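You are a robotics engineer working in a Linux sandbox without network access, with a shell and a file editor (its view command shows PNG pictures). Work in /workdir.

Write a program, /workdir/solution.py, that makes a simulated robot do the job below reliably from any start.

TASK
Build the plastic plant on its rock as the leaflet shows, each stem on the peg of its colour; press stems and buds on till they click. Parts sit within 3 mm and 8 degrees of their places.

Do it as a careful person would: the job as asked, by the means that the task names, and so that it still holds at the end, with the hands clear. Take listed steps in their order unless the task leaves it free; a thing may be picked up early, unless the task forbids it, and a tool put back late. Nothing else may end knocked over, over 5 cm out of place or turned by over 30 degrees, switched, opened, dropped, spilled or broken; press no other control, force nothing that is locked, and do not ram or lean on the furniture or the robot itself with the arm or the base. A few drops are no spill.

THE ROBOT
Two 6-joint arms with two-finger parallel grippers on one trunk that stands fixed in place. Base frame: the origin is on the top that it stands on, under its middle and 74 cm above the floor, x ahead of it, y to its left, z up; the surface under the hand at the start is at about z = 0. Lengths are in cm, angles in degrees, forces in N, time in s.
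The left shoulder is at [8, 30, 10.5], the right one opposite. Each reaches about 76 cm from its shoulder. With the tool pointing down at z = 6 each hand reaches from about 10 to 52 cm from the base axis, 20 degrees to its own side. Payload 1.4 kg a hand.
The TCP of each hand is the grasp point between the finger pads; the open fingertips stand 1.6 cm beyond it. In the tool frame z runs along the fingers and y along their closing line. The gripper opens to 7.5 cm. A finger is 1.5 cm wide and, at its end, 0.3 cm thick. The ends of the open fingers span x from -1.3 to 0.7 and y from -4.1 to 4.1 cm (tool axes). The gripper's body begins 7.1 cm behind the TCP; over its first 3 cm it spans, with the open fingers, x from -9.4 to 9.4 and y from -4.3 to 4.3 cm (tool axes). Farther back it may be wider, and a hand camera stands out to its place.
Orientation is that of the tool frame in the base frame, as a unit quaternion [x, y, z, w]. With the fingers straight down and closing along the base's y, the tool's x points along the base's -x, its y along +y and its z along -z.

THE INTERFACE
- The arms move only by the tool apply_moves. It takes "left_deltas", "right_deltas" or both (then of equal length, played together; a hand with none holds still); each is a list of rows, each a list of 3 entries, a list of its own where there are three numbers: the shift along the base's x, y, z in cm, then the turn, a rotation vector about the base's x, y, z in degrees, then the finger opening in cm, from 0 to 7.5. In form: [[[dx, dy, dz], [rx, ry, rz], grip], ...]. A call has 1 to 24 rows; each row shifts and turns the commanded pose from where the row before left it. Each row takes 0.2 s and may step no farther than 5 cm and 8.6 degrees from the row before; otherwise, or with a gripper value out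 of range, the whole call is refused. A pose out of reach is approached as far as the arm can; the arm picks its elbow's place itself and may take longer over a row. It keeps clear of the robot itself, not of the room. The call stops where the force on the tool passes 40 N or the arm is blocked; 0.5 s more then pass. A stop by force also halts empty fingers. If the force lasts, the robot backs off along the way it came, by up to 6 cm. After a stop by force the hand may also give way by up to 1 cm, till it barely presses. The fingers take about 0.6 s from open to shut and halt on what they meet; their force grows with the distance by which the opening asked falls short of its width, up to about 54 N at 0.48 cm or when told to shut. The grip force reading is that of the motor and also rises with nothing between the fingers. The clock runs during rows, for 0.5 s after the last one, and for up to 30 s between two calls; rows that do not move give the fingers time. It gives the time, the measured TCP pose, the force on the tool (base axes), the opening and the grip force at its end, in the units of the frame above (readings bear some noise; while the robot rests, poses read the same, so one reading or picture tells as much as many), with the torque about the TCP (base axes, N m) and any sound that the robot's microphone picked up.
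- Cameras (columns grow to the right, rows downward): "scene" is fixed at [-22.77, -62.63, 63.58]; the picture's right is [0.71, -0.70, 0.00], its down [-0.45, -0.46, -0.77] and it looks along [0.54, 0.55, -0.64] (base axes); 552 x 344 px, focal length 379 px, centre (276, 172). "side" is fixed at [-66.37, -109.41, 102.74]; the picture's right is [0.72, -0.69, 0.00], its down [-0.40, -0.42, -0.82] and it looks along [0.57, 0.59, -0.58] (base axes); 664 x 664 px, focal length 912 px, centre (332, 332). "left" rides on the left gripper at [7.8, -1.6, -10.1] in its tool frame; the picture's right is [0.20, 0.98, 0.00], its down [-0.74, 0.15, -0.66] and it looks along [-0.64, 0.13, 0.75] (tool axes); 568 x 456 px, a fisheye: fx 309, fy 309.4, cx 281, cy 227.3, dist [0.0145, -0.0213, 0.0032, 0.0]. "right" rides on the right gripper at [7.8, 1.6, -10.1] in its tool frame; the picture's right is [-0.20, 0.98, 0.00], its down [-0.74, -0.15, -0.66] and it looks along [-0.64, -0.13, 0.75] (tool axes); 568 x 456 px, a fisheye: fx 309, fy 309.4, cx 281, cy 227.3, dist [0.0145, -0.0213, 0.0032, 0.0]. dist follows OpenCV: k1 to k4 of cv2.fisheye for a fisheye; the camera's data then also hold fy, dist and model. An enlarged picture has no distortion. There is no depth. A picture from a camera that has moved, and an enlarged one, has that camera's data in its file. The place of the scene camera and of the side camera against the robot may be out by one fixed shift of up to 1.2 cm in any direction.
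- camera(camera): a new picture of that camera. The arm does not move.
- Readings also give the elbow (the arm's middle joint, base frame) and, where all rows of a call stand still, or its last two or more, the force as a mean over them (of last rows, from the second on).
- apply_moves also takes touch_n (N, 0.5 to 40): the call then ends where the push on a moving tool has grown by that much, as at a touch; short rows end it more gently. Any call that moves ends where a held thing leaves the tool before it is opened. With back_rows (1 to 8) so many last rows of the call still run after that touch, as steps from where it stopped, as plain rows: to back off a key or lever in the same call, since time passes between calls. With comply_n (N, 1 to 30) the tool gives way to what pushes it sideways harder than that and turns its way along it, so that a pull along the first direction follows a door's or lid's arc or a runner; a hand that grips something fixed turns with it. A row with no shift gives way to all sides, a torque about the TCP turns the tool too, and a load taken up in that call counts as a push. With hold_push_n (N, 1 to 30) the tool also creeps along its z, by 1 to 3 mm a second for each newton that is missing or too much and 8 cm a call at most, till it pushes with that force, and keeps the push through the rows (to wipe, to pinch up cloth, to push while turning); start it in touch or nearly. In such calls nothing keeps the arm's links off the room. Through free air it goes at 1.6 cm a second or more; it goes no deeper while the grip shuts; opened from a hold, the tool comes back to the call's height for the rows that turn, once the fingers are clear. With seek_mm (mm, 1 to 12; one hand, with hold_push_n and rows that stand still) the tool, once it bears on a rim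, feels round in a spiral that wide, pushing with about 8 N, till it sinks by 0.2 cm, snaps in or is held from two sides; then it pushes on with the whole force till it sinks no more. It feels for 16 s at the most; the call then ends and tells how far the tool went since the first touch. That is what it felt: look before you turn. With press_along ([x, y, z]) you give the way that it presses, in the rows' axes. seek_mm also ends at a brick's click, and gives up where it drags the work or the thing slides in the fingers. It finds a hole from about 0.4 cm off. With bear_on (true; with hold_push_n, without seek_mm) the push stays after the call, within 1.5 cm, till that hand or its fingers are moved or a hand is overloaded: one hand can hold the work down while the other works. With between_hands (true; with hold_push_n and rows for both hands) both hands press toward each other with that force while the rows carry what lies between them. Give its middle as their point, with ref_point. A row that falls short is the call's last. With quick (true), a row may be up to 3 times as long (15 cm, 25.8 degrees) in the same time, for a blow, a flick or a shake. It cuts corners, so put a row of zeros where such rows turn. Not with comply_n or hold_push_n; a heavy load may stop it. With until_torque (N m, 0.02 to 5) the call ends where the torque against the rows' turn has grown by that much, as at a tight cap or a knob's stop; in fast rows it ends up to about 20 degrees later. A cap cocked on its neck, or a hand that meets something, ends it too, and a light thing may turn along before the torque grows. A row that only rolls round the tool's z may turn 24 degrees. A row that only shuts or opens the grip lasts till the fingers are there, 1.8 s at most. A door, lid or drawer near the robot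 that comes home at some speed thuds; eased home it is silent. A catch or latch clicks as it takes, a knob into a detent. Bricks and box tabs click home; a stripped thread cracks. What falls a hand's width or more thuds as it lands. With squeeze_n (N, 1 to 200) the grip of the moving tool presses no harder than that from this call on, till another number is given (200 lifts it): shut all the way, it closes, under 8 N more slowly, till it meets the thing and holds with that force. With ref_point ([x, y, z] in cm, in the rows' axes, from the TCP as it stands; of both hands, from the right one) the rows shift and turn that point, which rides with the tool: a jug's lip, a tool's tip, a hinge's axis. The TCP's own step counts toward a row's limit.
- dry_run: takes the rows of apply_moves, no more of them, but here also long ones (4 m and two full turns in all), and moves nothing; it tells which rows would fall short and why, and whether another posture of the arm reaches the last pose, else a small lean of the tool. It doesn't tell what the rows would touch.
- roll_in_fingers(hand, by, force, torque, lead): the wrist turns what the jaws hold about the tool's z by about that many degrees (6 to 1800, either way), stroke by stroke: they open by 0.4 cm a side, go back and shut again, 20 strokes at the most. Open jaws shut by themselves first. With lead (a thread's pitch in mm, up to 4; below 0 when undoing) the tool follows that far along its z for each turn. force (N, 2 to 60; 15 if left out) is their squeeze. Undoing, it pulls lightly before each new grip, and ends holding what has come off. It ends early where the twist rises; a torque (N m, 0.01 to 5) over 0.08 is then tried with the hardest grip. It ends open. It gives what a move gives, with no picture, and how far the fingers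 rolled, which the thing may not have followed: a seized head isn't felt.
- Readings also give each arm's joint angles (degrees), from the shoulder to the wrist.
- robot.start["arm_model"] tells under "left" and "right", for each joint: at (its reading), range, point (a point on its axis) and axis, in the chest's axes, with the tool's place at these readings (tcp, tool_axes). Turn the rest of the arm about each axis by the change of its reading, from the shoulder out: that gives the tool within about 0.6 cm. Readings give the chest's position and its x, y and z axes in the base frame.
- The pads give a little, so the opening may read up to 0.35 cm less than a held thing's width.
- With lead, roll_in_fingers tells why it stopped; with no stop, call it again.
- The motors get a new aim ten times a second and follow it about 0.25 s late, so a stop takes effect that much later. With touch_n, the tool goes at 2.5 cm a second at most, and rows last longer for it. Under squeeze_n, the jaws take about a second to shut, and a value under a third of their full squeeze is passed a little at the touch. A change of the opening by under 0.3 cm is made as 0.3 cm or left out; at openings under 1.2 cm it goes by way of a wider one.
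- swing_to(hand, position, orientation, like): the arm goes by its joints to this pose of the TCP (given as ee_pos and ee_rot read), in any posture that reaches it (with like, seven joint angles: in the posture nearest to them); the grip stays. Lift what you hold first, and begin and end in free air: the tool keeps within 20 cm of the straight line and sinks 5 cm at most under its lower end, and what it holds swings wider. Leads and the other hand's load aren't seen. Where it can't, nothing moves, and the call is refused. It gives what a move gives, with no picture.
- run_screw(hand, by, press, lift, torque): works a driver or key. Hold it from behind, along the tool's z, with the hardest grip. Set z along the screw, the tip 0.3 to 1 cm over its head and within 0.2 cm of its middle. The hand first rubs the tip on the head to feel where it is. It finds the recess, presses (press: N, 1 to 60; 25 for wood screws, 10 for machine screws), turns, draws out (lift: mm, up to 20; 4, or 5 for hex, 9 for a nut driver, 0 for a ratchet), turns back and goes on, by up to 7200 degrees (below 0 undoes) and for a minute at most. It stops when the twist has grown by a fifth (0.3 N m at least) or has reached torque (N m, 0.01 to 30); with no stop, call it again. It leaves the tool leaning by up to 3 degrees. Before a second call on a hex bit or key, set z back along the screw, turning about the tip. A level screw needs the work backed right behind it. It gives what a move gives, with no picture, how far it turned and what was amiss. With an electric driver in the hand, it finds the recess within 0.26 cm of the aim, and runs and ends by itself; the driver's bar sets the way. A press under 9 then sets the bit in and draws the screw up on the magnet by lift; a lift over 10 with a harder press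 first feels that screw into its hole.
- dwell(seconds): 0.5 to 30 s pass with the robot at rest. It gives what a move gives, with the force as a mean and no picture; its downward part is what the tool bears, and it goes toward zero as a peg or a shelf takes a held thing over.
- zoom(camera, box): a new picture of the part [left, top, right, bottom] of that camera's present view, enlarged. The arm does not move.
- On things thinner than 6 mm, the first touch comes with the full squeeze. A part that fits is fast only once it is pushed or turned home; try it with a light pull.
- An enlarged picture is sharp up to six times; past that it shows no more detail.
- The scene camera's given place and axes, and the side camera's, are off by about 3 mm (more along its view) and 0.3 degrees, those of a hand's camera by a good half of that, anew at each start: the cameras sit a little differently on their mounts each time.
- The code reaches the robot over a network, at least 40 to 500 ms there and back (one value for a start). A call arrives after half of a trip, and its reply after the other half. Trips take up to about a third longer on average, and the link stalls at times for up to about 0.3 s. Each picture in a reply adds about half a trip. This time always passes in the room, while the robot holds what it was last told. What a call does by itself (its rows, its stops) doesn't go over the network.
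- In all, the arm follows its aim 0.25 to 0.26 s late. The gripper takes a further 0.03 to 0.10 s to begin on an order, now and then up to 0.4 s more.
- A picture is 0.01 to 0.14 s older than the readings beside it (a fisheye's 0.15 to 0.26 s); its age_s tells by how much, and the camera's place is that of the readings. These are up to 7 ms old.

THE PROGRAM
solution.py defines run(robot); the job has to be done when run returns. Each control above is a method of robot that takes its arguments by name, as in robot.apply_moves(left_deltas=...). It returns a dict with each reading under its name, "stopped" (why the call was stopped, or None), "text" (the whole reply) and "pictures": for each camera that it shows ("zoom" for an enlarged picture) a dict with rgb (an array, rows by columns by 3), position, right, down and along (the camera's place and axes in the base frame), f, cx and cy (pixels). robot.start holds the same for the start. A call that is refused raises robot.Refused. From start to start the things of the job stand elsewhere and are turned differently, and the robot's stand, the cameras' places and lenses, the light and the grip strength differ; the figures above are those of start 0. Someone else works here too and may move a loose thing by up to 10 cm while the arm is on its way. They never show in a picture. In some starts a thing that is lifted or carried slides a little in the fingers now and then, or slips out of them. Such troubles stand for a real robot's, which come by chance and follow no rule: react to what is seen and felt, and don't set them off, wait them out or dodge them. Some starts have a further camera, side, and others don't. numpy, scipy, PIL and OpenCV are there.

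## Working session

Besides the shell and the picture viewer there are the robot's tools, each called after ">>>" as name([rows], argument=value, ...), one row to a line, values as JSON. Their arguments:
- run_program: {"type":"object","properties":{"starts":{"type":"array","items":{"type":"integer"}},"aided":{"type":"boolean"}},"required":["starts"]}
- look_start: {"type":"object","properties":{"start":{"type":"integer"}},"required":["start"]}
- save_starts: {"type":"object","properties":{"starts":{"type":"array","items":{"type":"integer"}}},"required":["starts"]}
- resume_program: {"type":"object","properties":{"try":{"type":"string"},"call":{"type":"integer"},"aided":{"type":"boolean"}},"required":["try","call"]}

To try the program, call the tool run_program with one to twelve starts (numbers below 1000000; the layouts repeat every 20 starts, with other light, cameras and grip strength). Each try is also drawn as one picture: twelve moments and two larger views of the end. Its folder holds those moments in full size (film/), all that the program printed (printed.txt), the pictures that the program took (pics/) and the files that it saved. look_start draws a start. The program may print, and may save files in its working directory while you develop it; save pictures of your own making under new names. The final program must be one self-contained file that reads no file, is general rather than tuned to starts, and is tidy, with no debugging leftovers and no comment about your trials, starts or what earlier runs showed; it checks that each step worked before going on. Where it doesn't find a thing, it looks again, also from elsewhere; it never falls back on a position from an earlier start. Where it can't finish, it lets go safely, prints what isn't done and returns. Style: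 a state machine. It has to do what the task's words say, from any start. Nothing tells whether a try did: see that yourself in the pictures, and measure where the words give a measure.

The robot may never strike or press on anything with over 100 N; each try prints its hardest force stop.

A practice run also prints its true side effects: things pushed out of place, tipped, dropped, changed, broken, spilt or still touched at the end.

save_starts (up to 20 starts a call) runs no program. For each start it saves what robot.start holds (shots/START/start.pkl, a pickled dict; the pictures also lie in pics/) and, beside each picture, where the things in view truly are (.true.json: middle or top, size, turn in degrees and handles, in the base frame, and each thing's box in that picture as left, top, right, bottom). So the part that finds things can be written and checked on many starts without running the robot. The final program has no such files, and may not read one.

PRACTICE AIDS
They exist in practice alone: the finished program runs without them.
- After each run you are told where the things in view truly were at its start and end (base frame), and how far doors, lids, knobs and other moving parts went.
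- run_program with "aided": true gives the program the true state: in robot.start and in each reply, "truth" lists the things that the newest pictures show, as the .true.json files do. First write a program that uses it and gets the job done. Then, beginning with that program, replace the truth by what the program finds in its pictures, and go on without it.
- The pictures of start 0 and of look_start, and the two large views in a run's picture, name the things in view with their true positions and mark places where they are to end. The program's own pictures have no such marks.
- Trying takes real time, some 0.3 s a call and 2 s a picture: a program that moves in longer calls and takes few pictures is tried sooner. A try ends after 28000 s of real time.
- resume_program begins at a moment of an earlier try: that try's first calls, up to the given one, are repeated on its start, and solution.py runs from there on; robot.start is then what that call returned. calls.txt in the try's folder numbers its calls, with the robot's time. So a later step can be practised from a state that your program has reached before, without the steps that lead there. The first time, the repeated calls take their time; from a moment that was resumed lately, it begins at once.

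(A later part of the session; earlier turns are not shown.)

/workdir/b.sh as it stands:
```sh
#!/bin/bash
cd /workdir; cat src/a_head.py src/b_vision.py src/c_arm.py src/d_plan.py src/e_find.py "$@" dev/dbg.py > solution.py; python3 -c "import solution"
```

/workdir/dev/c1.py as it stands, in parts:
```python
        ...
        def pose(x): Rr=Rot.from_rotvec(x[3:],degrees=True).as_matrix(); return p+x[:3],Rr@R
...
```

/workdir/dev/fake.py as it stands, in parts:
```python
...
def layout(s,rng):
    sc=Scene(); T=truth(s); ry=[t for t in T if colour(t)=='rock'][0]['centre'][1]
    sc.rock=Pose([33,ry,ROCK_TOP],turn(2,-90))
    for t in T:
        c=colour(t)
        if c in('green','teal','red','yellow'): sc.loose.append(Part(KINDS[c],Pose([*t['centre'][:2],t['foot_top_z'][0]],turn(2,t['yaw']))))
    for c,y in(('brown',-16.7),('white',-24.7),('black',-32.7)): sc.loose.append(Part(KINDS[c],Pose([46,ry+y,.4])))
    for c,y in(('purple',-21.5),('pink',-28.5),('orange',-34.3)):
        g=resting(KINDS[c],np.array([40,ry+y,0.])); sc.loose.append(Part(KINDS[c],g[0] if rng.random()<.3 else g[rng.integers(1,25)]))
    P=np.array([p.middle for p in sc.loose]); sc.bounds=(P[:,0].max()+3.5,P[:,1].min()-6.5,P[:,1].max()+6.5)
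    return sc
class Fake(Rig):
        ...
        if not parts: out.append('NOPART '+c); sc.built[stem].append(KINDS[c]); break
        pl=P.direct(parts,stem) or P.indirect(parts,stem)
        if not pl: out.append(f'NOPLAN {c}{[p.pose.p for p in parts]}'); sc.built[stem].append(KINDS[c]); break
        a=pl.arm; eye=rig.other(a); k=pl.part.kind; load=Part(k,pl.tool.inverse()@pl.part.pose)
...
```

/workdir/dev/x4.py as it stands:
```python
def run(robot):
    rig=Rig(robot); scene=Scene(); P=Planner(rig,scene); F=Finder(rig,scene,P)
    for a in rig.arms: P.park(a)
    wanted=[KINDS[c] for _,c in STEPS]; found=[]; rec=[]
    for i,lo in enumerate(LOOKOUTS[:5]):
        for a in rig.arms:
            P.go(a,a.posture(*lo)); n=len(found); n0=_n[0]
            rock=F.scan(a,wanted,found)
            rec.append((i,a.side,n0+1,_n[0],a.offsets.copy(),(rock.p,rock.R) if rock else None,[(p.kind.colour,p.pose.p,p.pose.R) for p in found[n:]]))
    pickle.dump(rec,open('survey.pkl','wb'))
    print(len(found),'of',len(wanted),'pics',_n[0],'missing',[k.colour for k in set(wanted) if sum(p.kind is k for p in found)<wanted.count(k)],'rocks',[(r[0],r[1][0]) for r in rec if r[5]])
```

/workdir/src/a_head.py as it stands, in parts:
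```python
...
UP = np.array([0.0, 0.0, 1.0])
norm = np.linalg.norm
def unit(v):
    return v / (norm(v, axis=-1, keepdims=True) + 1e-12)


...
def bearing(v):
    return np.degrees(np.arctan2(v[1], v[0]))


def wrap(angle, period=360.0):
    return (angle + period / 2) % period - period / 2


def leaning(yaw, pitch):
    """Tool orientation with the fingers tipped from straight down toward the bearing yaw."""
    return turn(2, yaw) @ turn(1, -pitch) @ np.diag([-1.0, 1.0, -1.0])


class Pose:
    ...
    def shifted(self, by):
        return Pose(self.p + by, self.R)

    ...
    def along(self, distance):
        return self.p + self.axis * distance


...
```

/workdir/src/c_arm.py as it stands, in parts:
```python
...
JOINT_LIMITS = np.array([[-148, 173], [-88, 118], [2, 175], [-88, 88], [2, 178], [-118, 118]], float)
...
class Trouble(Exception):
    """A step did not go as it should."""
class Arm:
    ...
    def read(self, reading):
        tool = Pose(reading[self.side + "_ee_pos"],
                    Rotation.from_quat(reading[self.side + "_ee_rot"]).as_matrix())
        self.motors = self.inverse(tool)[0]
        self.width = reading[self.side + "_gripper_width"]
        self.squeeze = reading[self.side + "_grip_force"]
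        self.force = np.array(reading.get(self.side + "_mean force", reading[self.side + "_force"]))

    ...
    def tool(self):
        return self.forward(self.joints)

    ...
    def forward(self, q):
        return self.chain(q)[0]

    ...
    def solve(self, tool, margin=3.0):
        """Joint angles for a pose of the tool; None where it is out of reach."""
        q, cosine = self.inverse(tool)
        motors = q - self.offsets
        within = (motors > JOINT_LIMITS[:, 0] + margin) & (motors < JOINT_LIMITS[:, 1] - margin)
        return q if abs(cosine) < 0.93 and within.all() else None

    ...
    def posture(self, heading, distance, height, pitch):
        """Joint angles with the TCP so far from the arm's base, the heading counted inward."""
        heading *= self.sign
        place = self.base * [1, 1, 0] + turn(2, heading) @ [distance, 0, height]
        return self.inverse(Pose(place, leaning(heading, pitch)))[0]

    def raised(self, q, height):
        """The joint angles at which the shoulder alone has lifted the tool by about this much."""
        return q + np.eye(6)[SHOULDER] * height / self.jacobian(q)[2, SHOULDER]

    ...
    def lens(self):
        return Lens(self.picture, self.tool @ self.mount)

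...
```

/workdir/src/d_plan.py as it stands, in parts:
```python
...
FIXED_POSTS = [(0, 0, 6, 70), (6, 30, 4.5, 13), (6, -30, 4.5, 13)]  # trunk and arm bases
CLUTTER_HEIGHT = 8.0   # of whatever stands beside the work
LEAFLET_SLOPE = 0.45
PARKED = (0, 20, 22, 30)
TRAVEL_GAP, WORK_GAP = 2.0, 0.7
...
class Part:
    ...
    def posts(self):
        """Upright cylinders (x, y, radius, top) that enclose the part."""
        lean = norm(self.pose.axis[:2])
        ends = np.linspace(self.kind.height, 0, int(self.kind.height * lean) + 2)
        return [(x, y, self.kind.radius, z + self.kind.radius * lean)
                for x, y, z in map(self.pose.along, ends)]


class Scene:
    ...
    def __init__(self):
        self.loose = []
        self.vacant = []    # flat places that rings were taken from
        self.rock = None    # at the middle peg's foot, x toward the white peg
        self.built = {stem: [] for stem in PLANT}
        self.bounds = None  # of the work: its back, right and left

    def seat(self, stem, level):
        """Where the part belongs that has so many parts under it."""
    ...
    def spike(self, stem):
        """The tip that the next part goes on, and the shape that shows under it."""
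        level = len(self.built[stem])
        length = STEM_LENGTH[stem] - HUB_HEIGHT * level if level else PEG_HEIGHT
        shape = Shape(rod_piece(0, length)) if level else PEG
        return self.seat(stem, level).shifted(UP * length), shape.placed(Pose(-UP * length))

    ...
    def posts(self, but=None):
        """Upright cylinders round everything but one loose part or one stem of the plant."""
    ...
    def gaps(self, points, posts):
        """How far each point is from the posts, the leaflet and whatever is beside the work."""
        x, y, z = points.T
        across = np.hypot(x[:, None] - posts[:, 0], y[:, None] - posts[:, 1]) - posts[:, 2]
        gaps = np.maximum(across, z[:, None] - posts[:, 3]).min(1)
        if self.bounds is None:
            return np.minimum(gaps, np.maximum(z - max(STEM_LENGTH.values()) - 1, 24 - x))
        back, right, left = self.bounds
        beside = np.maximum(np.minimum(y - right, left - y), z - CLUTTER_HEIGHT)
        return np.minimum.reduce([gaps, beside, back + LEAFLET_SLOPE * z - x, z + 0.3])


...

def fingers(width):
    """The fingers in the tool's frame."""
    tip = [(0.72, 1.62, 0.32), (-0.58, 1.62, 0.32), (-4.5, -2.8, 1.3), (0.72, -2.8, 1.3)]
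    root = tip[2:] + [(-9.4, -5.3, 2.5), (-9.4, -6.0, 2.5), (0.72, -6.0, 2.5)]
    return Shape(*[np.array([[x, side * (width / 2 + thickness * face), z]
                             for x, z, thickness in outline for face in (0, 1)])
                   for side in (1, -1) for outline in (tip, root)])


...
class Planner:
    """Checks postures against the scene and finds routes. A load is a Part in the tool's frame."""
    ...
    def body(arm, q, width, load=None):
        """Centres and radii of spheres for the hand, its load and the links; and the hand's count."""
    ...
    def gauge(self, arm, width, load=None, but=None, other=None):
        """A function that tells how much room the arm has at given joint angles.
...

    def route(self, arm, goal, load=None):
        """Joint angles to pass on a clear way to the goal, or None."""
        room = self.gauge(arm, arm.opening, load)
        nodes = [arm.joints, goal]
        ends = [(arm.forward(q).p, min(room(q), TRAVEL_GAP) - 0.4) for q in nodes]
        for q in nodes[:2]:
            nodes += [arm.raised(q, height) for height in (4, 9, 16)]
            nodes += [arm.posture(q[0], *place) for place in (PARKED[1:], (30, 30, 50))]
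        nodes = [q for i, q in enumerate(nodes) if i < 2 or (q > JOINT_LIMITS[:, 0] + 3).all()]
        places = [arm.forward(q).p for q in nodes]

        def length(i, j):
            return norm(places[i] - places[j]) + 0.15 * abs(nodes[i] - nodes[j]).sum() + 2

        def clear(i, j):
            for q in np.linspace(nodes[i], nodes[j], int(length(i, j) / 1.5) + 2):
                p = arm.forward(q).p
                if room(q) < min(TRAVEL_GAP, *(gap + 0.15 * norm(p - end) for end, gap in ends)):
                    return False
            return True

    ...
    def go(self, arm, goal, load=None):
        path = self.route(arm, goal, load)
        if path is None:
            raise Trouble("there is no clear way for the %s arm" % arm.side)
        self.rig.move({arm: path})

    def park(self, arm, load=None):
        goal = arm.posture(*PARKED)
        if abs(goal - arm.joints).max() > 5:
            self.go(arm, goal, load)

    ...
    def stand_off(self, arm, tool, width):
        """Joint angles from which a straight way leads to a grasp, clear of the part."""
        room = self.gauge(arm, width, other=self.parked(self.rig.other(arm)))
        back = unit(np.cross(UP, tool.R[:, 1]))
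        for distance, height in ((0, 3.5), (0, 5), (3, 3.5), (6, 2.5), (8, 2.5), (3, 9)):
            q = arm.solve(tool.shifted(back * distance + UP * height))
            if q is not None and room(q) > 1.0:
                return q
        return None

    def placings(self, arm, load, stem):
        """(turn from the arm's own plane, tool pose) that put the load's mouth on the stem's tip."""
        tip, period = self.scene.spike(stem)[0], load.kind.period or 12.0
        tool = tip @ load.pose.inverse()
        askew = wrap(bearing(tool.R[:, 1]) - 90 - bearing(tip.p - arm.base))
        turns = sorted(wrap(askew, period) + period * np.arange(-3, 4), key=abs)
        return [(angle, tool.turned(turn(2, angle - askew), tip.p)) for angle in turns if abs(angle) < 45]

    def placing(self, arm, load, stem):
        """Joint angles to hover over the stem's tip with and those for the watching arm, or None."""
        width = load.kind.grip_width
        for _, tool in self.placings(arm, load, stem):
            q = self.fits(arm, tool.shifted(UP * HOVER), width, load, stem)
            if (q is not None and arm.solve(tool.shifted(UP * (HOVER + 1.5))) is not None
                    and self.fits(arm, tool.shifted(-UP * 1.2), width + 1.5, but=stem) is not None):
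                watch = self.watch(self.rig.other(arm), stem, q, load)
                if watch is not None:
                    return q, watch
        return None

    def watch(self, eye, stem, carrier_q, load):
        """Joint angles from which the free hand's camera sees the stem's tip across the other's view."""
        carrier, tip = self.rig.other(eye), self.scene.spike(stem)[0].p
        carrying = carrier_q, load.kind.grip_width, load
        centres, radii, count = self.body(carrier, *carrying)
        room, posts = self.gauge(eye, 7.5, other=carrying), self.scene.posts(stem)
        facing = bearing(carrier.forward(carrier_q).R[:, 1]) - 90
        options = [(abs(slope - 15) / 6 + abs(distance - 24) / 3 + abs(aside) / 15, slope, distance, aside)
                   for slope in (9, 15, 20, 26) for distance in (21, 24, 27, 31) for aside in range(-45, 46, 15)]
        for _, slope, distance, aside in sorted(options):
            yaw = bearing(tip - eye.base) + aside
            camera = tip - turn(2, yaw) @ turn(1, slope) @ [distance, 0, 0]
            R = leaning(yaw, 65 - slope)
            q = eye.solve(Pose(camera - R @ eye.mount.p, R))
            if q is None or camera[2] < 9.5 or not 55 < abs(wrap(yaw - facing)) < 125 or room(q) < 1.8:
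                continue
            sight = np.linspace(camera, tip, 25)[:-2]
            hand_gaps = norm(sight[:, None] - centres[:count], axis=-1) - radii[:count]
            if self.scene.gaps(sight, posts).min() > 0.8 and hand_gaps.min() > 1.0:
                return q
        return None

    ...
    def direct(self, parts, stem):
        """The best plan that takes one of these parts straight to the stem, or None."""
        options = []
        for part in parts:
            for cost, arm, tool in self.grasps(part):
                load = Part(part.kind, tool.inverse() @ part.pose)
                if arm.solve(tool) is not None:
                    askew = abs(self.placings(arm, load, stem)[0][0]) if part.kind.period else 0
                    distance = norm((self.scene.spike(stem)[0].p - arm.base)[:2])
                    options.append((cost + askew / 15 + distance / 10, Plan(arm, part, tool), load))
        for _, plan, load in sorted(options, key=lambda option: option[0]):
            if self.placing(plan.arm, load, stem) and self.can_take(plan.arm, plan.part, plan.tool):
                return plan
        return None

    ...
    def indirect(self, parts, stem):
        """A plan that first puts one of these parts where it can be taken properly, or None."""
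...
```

```bash
cd /workdir && cat > dev/f5.py <<'E'
from fake import *
import traceback
s=2
class R: start=pickle.load(open(f'/workdir/shots/{s}/start.pkl','rb'))
rig=Fake(R); rig.legs=[]; sc=layout(s,np.random.default_rng(s)); P=Planner(rig,sc)
for a in rig.arms: P.park(a)
part=[p for p in sc.loose if p.pose.p[0]<17][0]; a=rig.arms[1]
for th in(-15,-25,-32):
  for dy in(-30,-42,-54):
    Rm=leaning(bearing(part.pose.p-a.base)+dy,th); t=Pose(part.pose.along(1.6)-Rm@[.05,0,1],Rm); q=a.solve(t)
    pts,rad,n=P.body(a,q,2.6); g=sc.gaps(pts,sc.posts(part))-rad
    print(th,dy,round(P.gauge(a,2.6,None,part)(q),2),round(g.min(),2),pts[g.argmin()],rad[g.argmin()],g.argmin(),n,P.stand_off(a,t,2.6))
E
cd dev && python3 f5.py; sed -i 's/except Trouble as e: out.append(f.TROUBLE {c} {e}.)/except Trouble as e: out.append(f"TROUBLE {c} line {e.__traceback__.tb_lineno} {e.__traceback__.tb_next.tb_frame.f_code.co_name}")/' fake.py; python3 fake.py 6
```

```text
-15 -30 -2.81 -2.81 [ 19.6 -44.7   5.8] 0.6 219 395 None
-15 -42 -2.81 -2.81 [ 17.1 -45.3   5.8] 0.6 219 395 [-37.8 -15.5 133.7  75.7  84.4  21.6]
-15 -54 -2.81 -2.81 [ 23.5 -42.5   5.8] 0.6 319 395 [-43.4 -17.7 135.2  75.7  82.9  27.9]
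-25 -30 -4.86 -4.86 [ 20.  -45.2   3.7] 0.6 219 395 None
-25 -42 -4.86 -4.86 [ 17.4 -45.8   3.7] 0.6 219 395 None
-25 -54 -4.86 -4.86 [ 14.7 -45.9   3.7] 0.6 219 395 None
-32 -30 -6.28 -6.28 [ 20.1 -45.3   2.3] 0.6 219 395 None
-32 -42 -6.34 -6.34 [ 17.5 -46.    2.3] 0.6 219 395 None
-32 -54 -6.34 -6.34 [ 14.8 -46.1   2.3] 0.6 219 395 None
6 11 s legs [ 0 68 28  1] TROUBLE white line 49 park blL38/-2 brL22/2 grL0/-2 TROUBLE green line 53 park TROUBLE green line 49 go grL22/-3 grL22/-6 TROUBLE teal line 49 go TROUBLE teal line 49 go teL22/1 teL22/2 TROUBLE red line 49 go TROUBLE red line 49 go reL30/-6 yeL22/42 TROUBLE yellow line 49 go yeL22/-0 orR58/-4 shift[purple l [41.6  0.5]->[36.8 37.5]] TROUBLE purple line 49 go piR68/22
```

```bash
cd /workdir && python3 - <<'E'
s=open('src/d_plan.py').read()
s=s.replace('''    def route(self, arm, goal, load=None):
        """Joint angles to pass on a clear way to the goal, or None."""
''','''    def route(self, arm, goal, load=None, narrow=0.0):
        """Joint angles to pass on a clear way to the goal, or None.

        So far from its ends (narrow) the way may stay as tight as it is there.
        """
''')
s=s.replace("*(gap + 0.15 * norm(p - end) for end, gap in ends)):","*(gap + 0.15 * max(0, norm(p - end) - narrow)\n                                               for end, gap in ends)):")
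s=s.replace("path = self.route(arm, goal, load)\n","path = self.route(arm, goal, load) or self.route(arm, goal, load, 14.0)\n")
s=s.replace("            nodes += [arm.posture(q[0], *place) for place in (PARKED[1:], (30, 30, 50))]\n","            nodes += [arm.posture(q[0], *place) for place in (PARKED[1:], (30, 30, 50))]\n            nodes += [arm.solve(arm.forward(q).shifted(backward(arm.forward(q)) * 7 + UP * 3))]\n")
s=s.replace("if i < 2 or (q > JOINT_LIMITS[:, 0] + 3).all()]","\n                 if i < 2 or (q is not None and (q > JOINT_LIMITS[:, 0] + 3).all())]")
s=s.replace("        back = unit(np.cross(UP, tool.R[:, 1]))\n","").replace("tool.shifted(back * distance + UP * height)","tool.shifted(backward(tool) * distance + UP * height)")
s=s.replace('''def fingers(width):''','''def backward(tool):
    """The level direction in which the fingers come off an upright rod."""
    return unit(np.cross(UP, tool.R[:, 1]))


def fingers(width):''')
s=s.replace('''        self.bounds = None  # of the work: its back, right and left
''','''        self.bounds = None  # of the work: its back, right and left
        self.verge = VERGES[0]
''')
s=s.replace("CLUTTER_HEIGHT = 8.0   # of whatever stands beside the work\n","CLUTTER_HEIGHT = 8.0   # of whatever stands beside the work\nVERGES = (6.5, 20.0)   # how far beside the work a low hand may go: as a rule, and if it must\n")
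s=s.replace("np.minimum(y - right, left - y), z - CLUTTER_HEIGHT)","np.minimum(y - right, left - y) + self.verge, z - CLUTTER_HEIGHT)")
s+='''
    def plan(self, parts, stem):
        for self.scene.verge in VERGES:
            plan = self.direct(parts, stem) or self.indirect(parts, stem)
            if plan:
                return plan
        raise Trouble("no hand can take the part")
'''
open('src/d_plan.py','w').write(s)
s=open('dev/fake.py').read()
s=s.replace("P[:,1].min()-6.5,P[:,1].max()+6.5","P[:,1].min(),P[:,1].max()").replace("t['foot_top_z'][0]]","max(0,t['foot_top_z'][0])]")
s=s.replace("        pl=P.direct(parts,stem) or P.indirect(parts,stem)\n","        try: pl=P.plan(parts,stem)\n        except Trouble: pl=None\n")
open('dev/fake.py','w').write(s)
E
./b.sh dev/x4.py; cd dev; python3 fake.py 2 6 3 & python3 fake.py 26 46 16; wait
```

```text
2 10 s legs [  0 112  16] whR22/-3 blR22/-3 brR22/0 grL22/-4 grL22/1 grL22/-4 grL22/1 teL22/-1 teL22/0 teL22/-3 teL22/-4 reR22/-1 reL22/1 shift[red r [ 15.5 -33.1]->[ 33.7 -22.7]] reR22/-1 yeR22/0 yeR30/-4 yeR22/-0 shift[orange r [ 41.4 -33.1]->[ 34.5 -24. ]] orR68/2 puR30/-3 piR22/4
6 13 s legs [ 0 88 34] whL22/-5 blL38/-2 brL22/2 TROUBLE green line 50 go grL22/3 grL22/-3 grL22/-6 teL22/2 teL22/-1 teL22/1 teL22/2 reL22/5 reL22/-4 reL30/-6 yeL22/-45 yeL22/-3 yeL22/-0 orR58/-3 shift[purple l [41.6  0.5]->[27.8 37.5]] puL58/1 piR68/22
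3 10 s legs [  0 110  15] whR22/-3 blR22/-3 brR22/0 grL22/-4 grL22/1 grL22/-4 grL22/1 teL22/-1 teL22/0 teL22/-3 teL22/-4 reR22/-1 reL22/1 shift[red r [ 16.2 -30.4]->[ 33.7 -22.7]] reR22/3 yeR22/0 yeR30/-4 yeR22/-0 orR68/2 puR30/-3 piR22/4
26 12 s legs [ 0 85 34] whL22/-5 blL38/-2 brL22/2 TROUBLE green line 50 go grL22/3 grL22/-3 grL22/-6 teL22/2 teL22/-1 teL22/1 teL22/2 reL22/5 reL22/-4 reL30/-6 yeL22/-45 yeL22/-3 yeL22/-0 orR85/-3 puL58/1 piL22/5
46 12 s legs [ 0 85 34] whL22/-5 blL38/-2 brL22/2 TROUBLE green line 50 go grL22/3 grL22/-3 grL22/-6 teL22/2 teL22/-1 teL22/1 teL22/2 reL22/5 reL22/-4 reL30/-6 yeL22/-45 yeL22/-3 yeL22/-0 orR85/-3 puL58/1 piL22/5
16 11 s legs [  0 112  16] whR22/-3 blR22/-3 brR22/0 grL22/-4 grL22/1 grL22/-4 grL22/1 teL22/-1 teL22/0 teL22/-3 teL22/-4 reR22/-1 reL22/1 shift[red r [ 17.3 -31.3]->[ 33.7 -22.7]] reR22/-0 yeR22/0 yeR30/-4 yeR22/-0 shift[orange r [ 41.4 -33.1]->[ 34.5 -24. ]] orR68/2 puR85/-33 piR22/4
```

```bash
cd /workdir && python3 - <<'E'
s=open('src/d_plan.py').read()
s=s.replace('''    def placing(self, arm, load, stem):''','''    def placing(self, arm, load, stem, askew=45.0):''')
s=s.replace('''        for _, tool in self.placings(arm, load, stem):
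            q = self.fits''','''        for tool in (tool for angle, tool in self.placings(arm, load, stem) if abs(angle) < askew):
            q = self.fits''')
s=s.replace(" for angle in turns if abs(angle) < 45]"," for angle in turns]")
s=s.replace("if self.placing(plan.arm, load, stem) and","if self.placing(plan.arm, load, stem, 25.0) and")
open('src/d_plan.py','w').write(s)
s=open('dev/fake.py').read()
s=s.replace('''except Trouble as e: out.append(f"TROUBLE''','''except Trouble as e: pickle.dump((rig,sc,P,a,load,pl,stem),open('/workdir/tmp/fail.pkl','wb')) if 0 else print('FAIL',a.side,a.tool.p,pl.part.pose.p,pl.tool.p,pl.tool.R[:,2],eye.tool.p,e); out.append(f"TROUBLE''')
open('dev/fake.py','w').write(s)
E
./b.sh dev/x4.py; cd dev; sed -n 48,52p fake.py; python3 fake.py 6
```

```text
            if pl.spot:
                P.go(a,a.solve((pl.spot@load.pose.inverse()).shifted(UP*3)),load); sc.loose.append(Part(k,pl.spot)); out.append(f'shift[{c} {a.side[0]} {pl.part.pose.p[:2]}->{pl.spot.p[:2]}]'); P.park(a); continue
            P.park(a,load); q,w=P.placing(a,load,stem); eye.opening=7.5; P.go(eye,w); P.go(a,a.raised(q,1.5),load)
            th=np.degrees(np.arcsin(-a.forward(q).R[2,0])); ask=wrap(bearing(a.forward(q).R[:,1])-90-bearing(a.forward(q).p-a.base))
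            out.append(f'{c[:2]}{a.side[0].upper()}{th:.0f}/{ask:.0f}')
FAIL left [26. 30. 22.] [36.  38.8  0.4] [35.7 38.7  2.9] [ 0.4  0.1 -0.9] [28.9  5.2 15.6] there is no clear way for the left arm
6 14 s legs [ 0 88 34] whL22/-5 blL38/-2 brL22/2 TROUBLE green line 50 go grL22/3 grL22/-3 grL22/-6 teL22/2 teL22/-1 teL22/1 teL22/2 reL22/5 reL22/-4 reL30/-6 yeL22/6 yeL22/-3 yeL22/-0 orR58/-3 shift[purple l [41.6  0.5]->[27.8 37.5]] puL58/1 piR68/22
```

```bash
cd /workdir && python3 - <<'E'
s=open('src/d_plan.py').read()
s=s.replace('''        carrying = carrier_q, load.kind.grip_width, load
        centres, radii, count = self.body(carrier, *carrying)
        room, posts = self.gauge(eye, 7.5, other=carrying), self.scene.posts(stem)
''','''        centres, radii, count = self.body(carrier, carrier_q, load.kind.opening)
        rooms = [self.gauge(eye, 7.5, other=(carrier.raised(carrier_q, height), load.kind.opening, load))
                 for height in (0, 5, 10)]
        posts = self.scene.posts(stem)
''')
s=s.replace('''            if q is None or camera[2] < 9.5 or not 55 < abs(wrap(yaw - facing)) < 125 or room(q) < 1.8:
''','''            if (q is None or camera[2] < 9.5 or not 55 < abs(wrap(yaw - facing)) < 125
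                    or any(room(q) < TRAVEL_GAP for room in rooms)):
''')
open('src/d_plan.py','w').write(s)
s=open('dev/fake.py').read()
s=s.replace("out.append(f'{c[:2]}{a.side[0].upper()}{th:.0f}/{ask:.0f}')","out.append(f'{c[:2]}{a.side[0].upper()}{th:.0f}/{ask:.0f}d{norm(eye.lens().pose.p-sc.spike(stem)[0].p):.0f}')")
open('dev/fake.py','w').write(s)
E
./b.sh dev/x4.py; cd dev; python3 fake.py 6 0 1 4 5 7 & python3 fake.py 8 10 11 12 13 15; wait
```

```text
8 9 s legs [  0 109  19] whR22/-3d27 blR22/-3d27 brR22/0d27 grL22/-4d24 grL22/1d24 grL22/-4d24 grL22/1d24 teL22/-1d24 teL22/0d24 teL22/-3d24 teL22/-4d24 reR22/-1d27 reL22/1d24 reR22/-13d24 yeR22/0d27 yeR30/-4d24 yeR22/-0d24 shift[orange r [ 41.1 -31.2]->[ 34.1 -21.2]] orR58/2d27 shift[purple r [ 39.6 -21. ]->[ 34.8 -23.8]] puR58/4d24 piR85/-2d24
10 10 s legs [  0 109  19] whR22/-3d27 blR22/-3d27 brR22/0d27 grL22/-4d24 grL22/1d24 grL22/-4d24 grL22/1d24 teL22/-1d24 teL22/0d24 teL22/-3d24 teL22/-4d24 reR22/-1d27 reL22/1d24 shift[red r [ 16.4 -37. ]->[ 33.7 -22.7]] reR22/-1d24 yeR22/0d27 yeR30/-4d24 yeR22/-0d24 orR22/-2d27 shift[purple r [ 40.  -21.1]->[ 27.4 -15.9]] puR58/4d24 piR68/-2d24
11 9 s legs [  0 112  16] whR22/-3d27 blR22/-3d27 brR22/0d27 grL22/-4d24 grL22/1d24 grL22/-4d24 grL22/1d24 teL22/-1d24 teL22/0d24 teL22/-3d24 teL22/-4d24 reR22/-1d27 reL22/1d24 shift[red r [ 16.1 -38.4]->[ 33.7 -22.7]] reR22/-0d24 yeR22/0d27 yeR30/-4d24 yeR22/-0d24 orR22/-2d27 puR30/-3d24 shift[pink r [ 41.4 -25.7]->[ 34.5 -21.4]] piR58/-2d24
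12 7 s legs [  0 108  14] whR22/-3d27 blR22/-3d27 brR22/0d27 grL22/-4d24 grL22/1d24 grL22/-4d24 grL22/1d24 teL22/-1d24 teL22/0d24 teL22/-3d24 teL22/-4d24 reR22/-1d27 reL22/1d24 reR22/-1d24 yeR22/0d27 yeR30/-4d24 yeR22/-0d24 orR22/-2d27 puR30/-3d24 piR85/-2d24
13 8 s legs [  0 108  14] whR22/-4d27 blR22/3d27 brR22/-3d27 grR22/-2d27 grL22/-2d24 grR22/3d24 grL30/-3d24 teL22/4d24 teL22/-1d24 teL30/3d24 teL30/10d24 reR22/-1d27 reR22/-1d24 reR22/4d24 yeR22/-2d27 yeR22/1d24 yeR22/-2d24 orR22/-4d27 puR68/-25d27 piR68/-3d24
15 8 s legs [  0 111  14] whR22/-2d27 blR30/1d27 brR22/2d27 grL22/-11d24 grL22/-3d24 grL22/2d24 grL22/-4d24 teL22/1d24 teL22/0d24 teL22/-2d24 teL22/-2d24 reR22/2d24 reL30/3d24 reR30/2d24 yeR22/2d27 yeL22/-4d24 yeR30/-0d24 orR22/2d27 shift[purple r [ 40.8 -13.1]->[26.6 -8.1]] puR58/1d24 piR85/-6d24
6 11 s legs [ 0 92 33] whL22/-5d27 blL38/-2d27 brL22/2d27 grL22/5d24 grL22/3d27 grL22/-3d24 grL22/-6d24 teL22/2d27 teL22/-1d27 teL22/1d24 teL22/2d24 reL22/6d24 reL22/-4d27 reL30/-6d24 yeL22/10d24 yeL22/-3d27 yeL22/-0d24 orR58/-2d27 shift[purple l [41.6  0.5]->[27.8 37.5]] puL58/1d27 piR68/22d24
0 9 s legs [  0 109  15   1] whR22/-4d27 blR22/3d27 brR22/-3d27 grR22/-1d27 grL22/-2d24 grR22/3d24 grL30/-3d24 teL22/4d24 teL22/-1d24 teL30/3d24 teL30/10d24 reR22/-1d27 reR22/-1d24 reR22/-16d24 yeR22/-2d27 yeR22/1d24 yeR22/-2d24 orR22/-4d27 shift[purple r [ 41.6 -29.5]->[28.5  8.8]] puR58/-0d24 piR22/-2d24
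1 9 s legs [  0 110  14   1] whR22/-4d27 blR22/3d27 brR22/-3d27 grR22/4d27 grL22/-2d24 grR22/3d24 grL30/-3d24 teL22/-1d24 teL22/-1d24 teL30/3d24 teL30/11d24 reR22/-1d27 reR22/2d24 reR22/-1d24 yeR22/-2d27 yeR22/1d24 yeR22/-1d24 shift[orange r [ 38.6 -41.2]->[28.9  9.1]] orR58/4d27 puR68/-25d27 piR22/-2d24
4 8 s legs [  0 113  15] whR22/-3d27 blR22/-3d27 brR22/0d27 grL22/-8d24 grL22/-1d24 grL22/-3d24 grL22/1d24 teL22/-1d24 teL22/-0d24 teL22/-2d24 teL22/-3d24 reR22/-1d27 reL22/1d24 reR22/-8d24 yeR22/-0d27 yeR30/-3d27 yeR22/-0d24 orR22/-1d27 shift[purple r [ 38.9 -18. ]->[ 34.4 -20.8]] puR58/3d24 shift[pink r [ 41.6 -26.1]->[ 35.3 -23.1]] piR58/-2d24
5 11 s legs [  0 108  17] whR22/-4d27 blR22/3d27 brR22/-3d27 grR22/-2d27 grL22/-2d24 grR22/3d24 grL30/-3d24 teL22/4d24 teL22/-1d24 teL30/3d24 teL30/10d24 reR22/-1d27 reR22/-1d24 shift[red r [ 11.4 -41.2]->[27.   8.8]] reR22/4d24 yeR22/-2d27 yeR22/1d24 yeR22/-2d24 orR22/-4d27 puR85/-25d24 piR85/-3d24
7 9 s legs [  0 114  10   1] whR22/-4d27 blR22/5d27 brR22/-2d27 grR22/-0d27 grL22/-0d24 grL22/-3d24 grL22/-1d24 teL22/1d24 teL22/-1d24 teL22/-1d24 teL22/2d24 reR22/1d27 reR22/1d24 reR22/-1d24 yeR22/-0d27 yeR22/-0d24 yeR22/0d24 orR22/-4d27 shift[purple r [ 40.8 -23.1]->[27.8 15.1]] puL58/-5d24 piR85/3d24
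```

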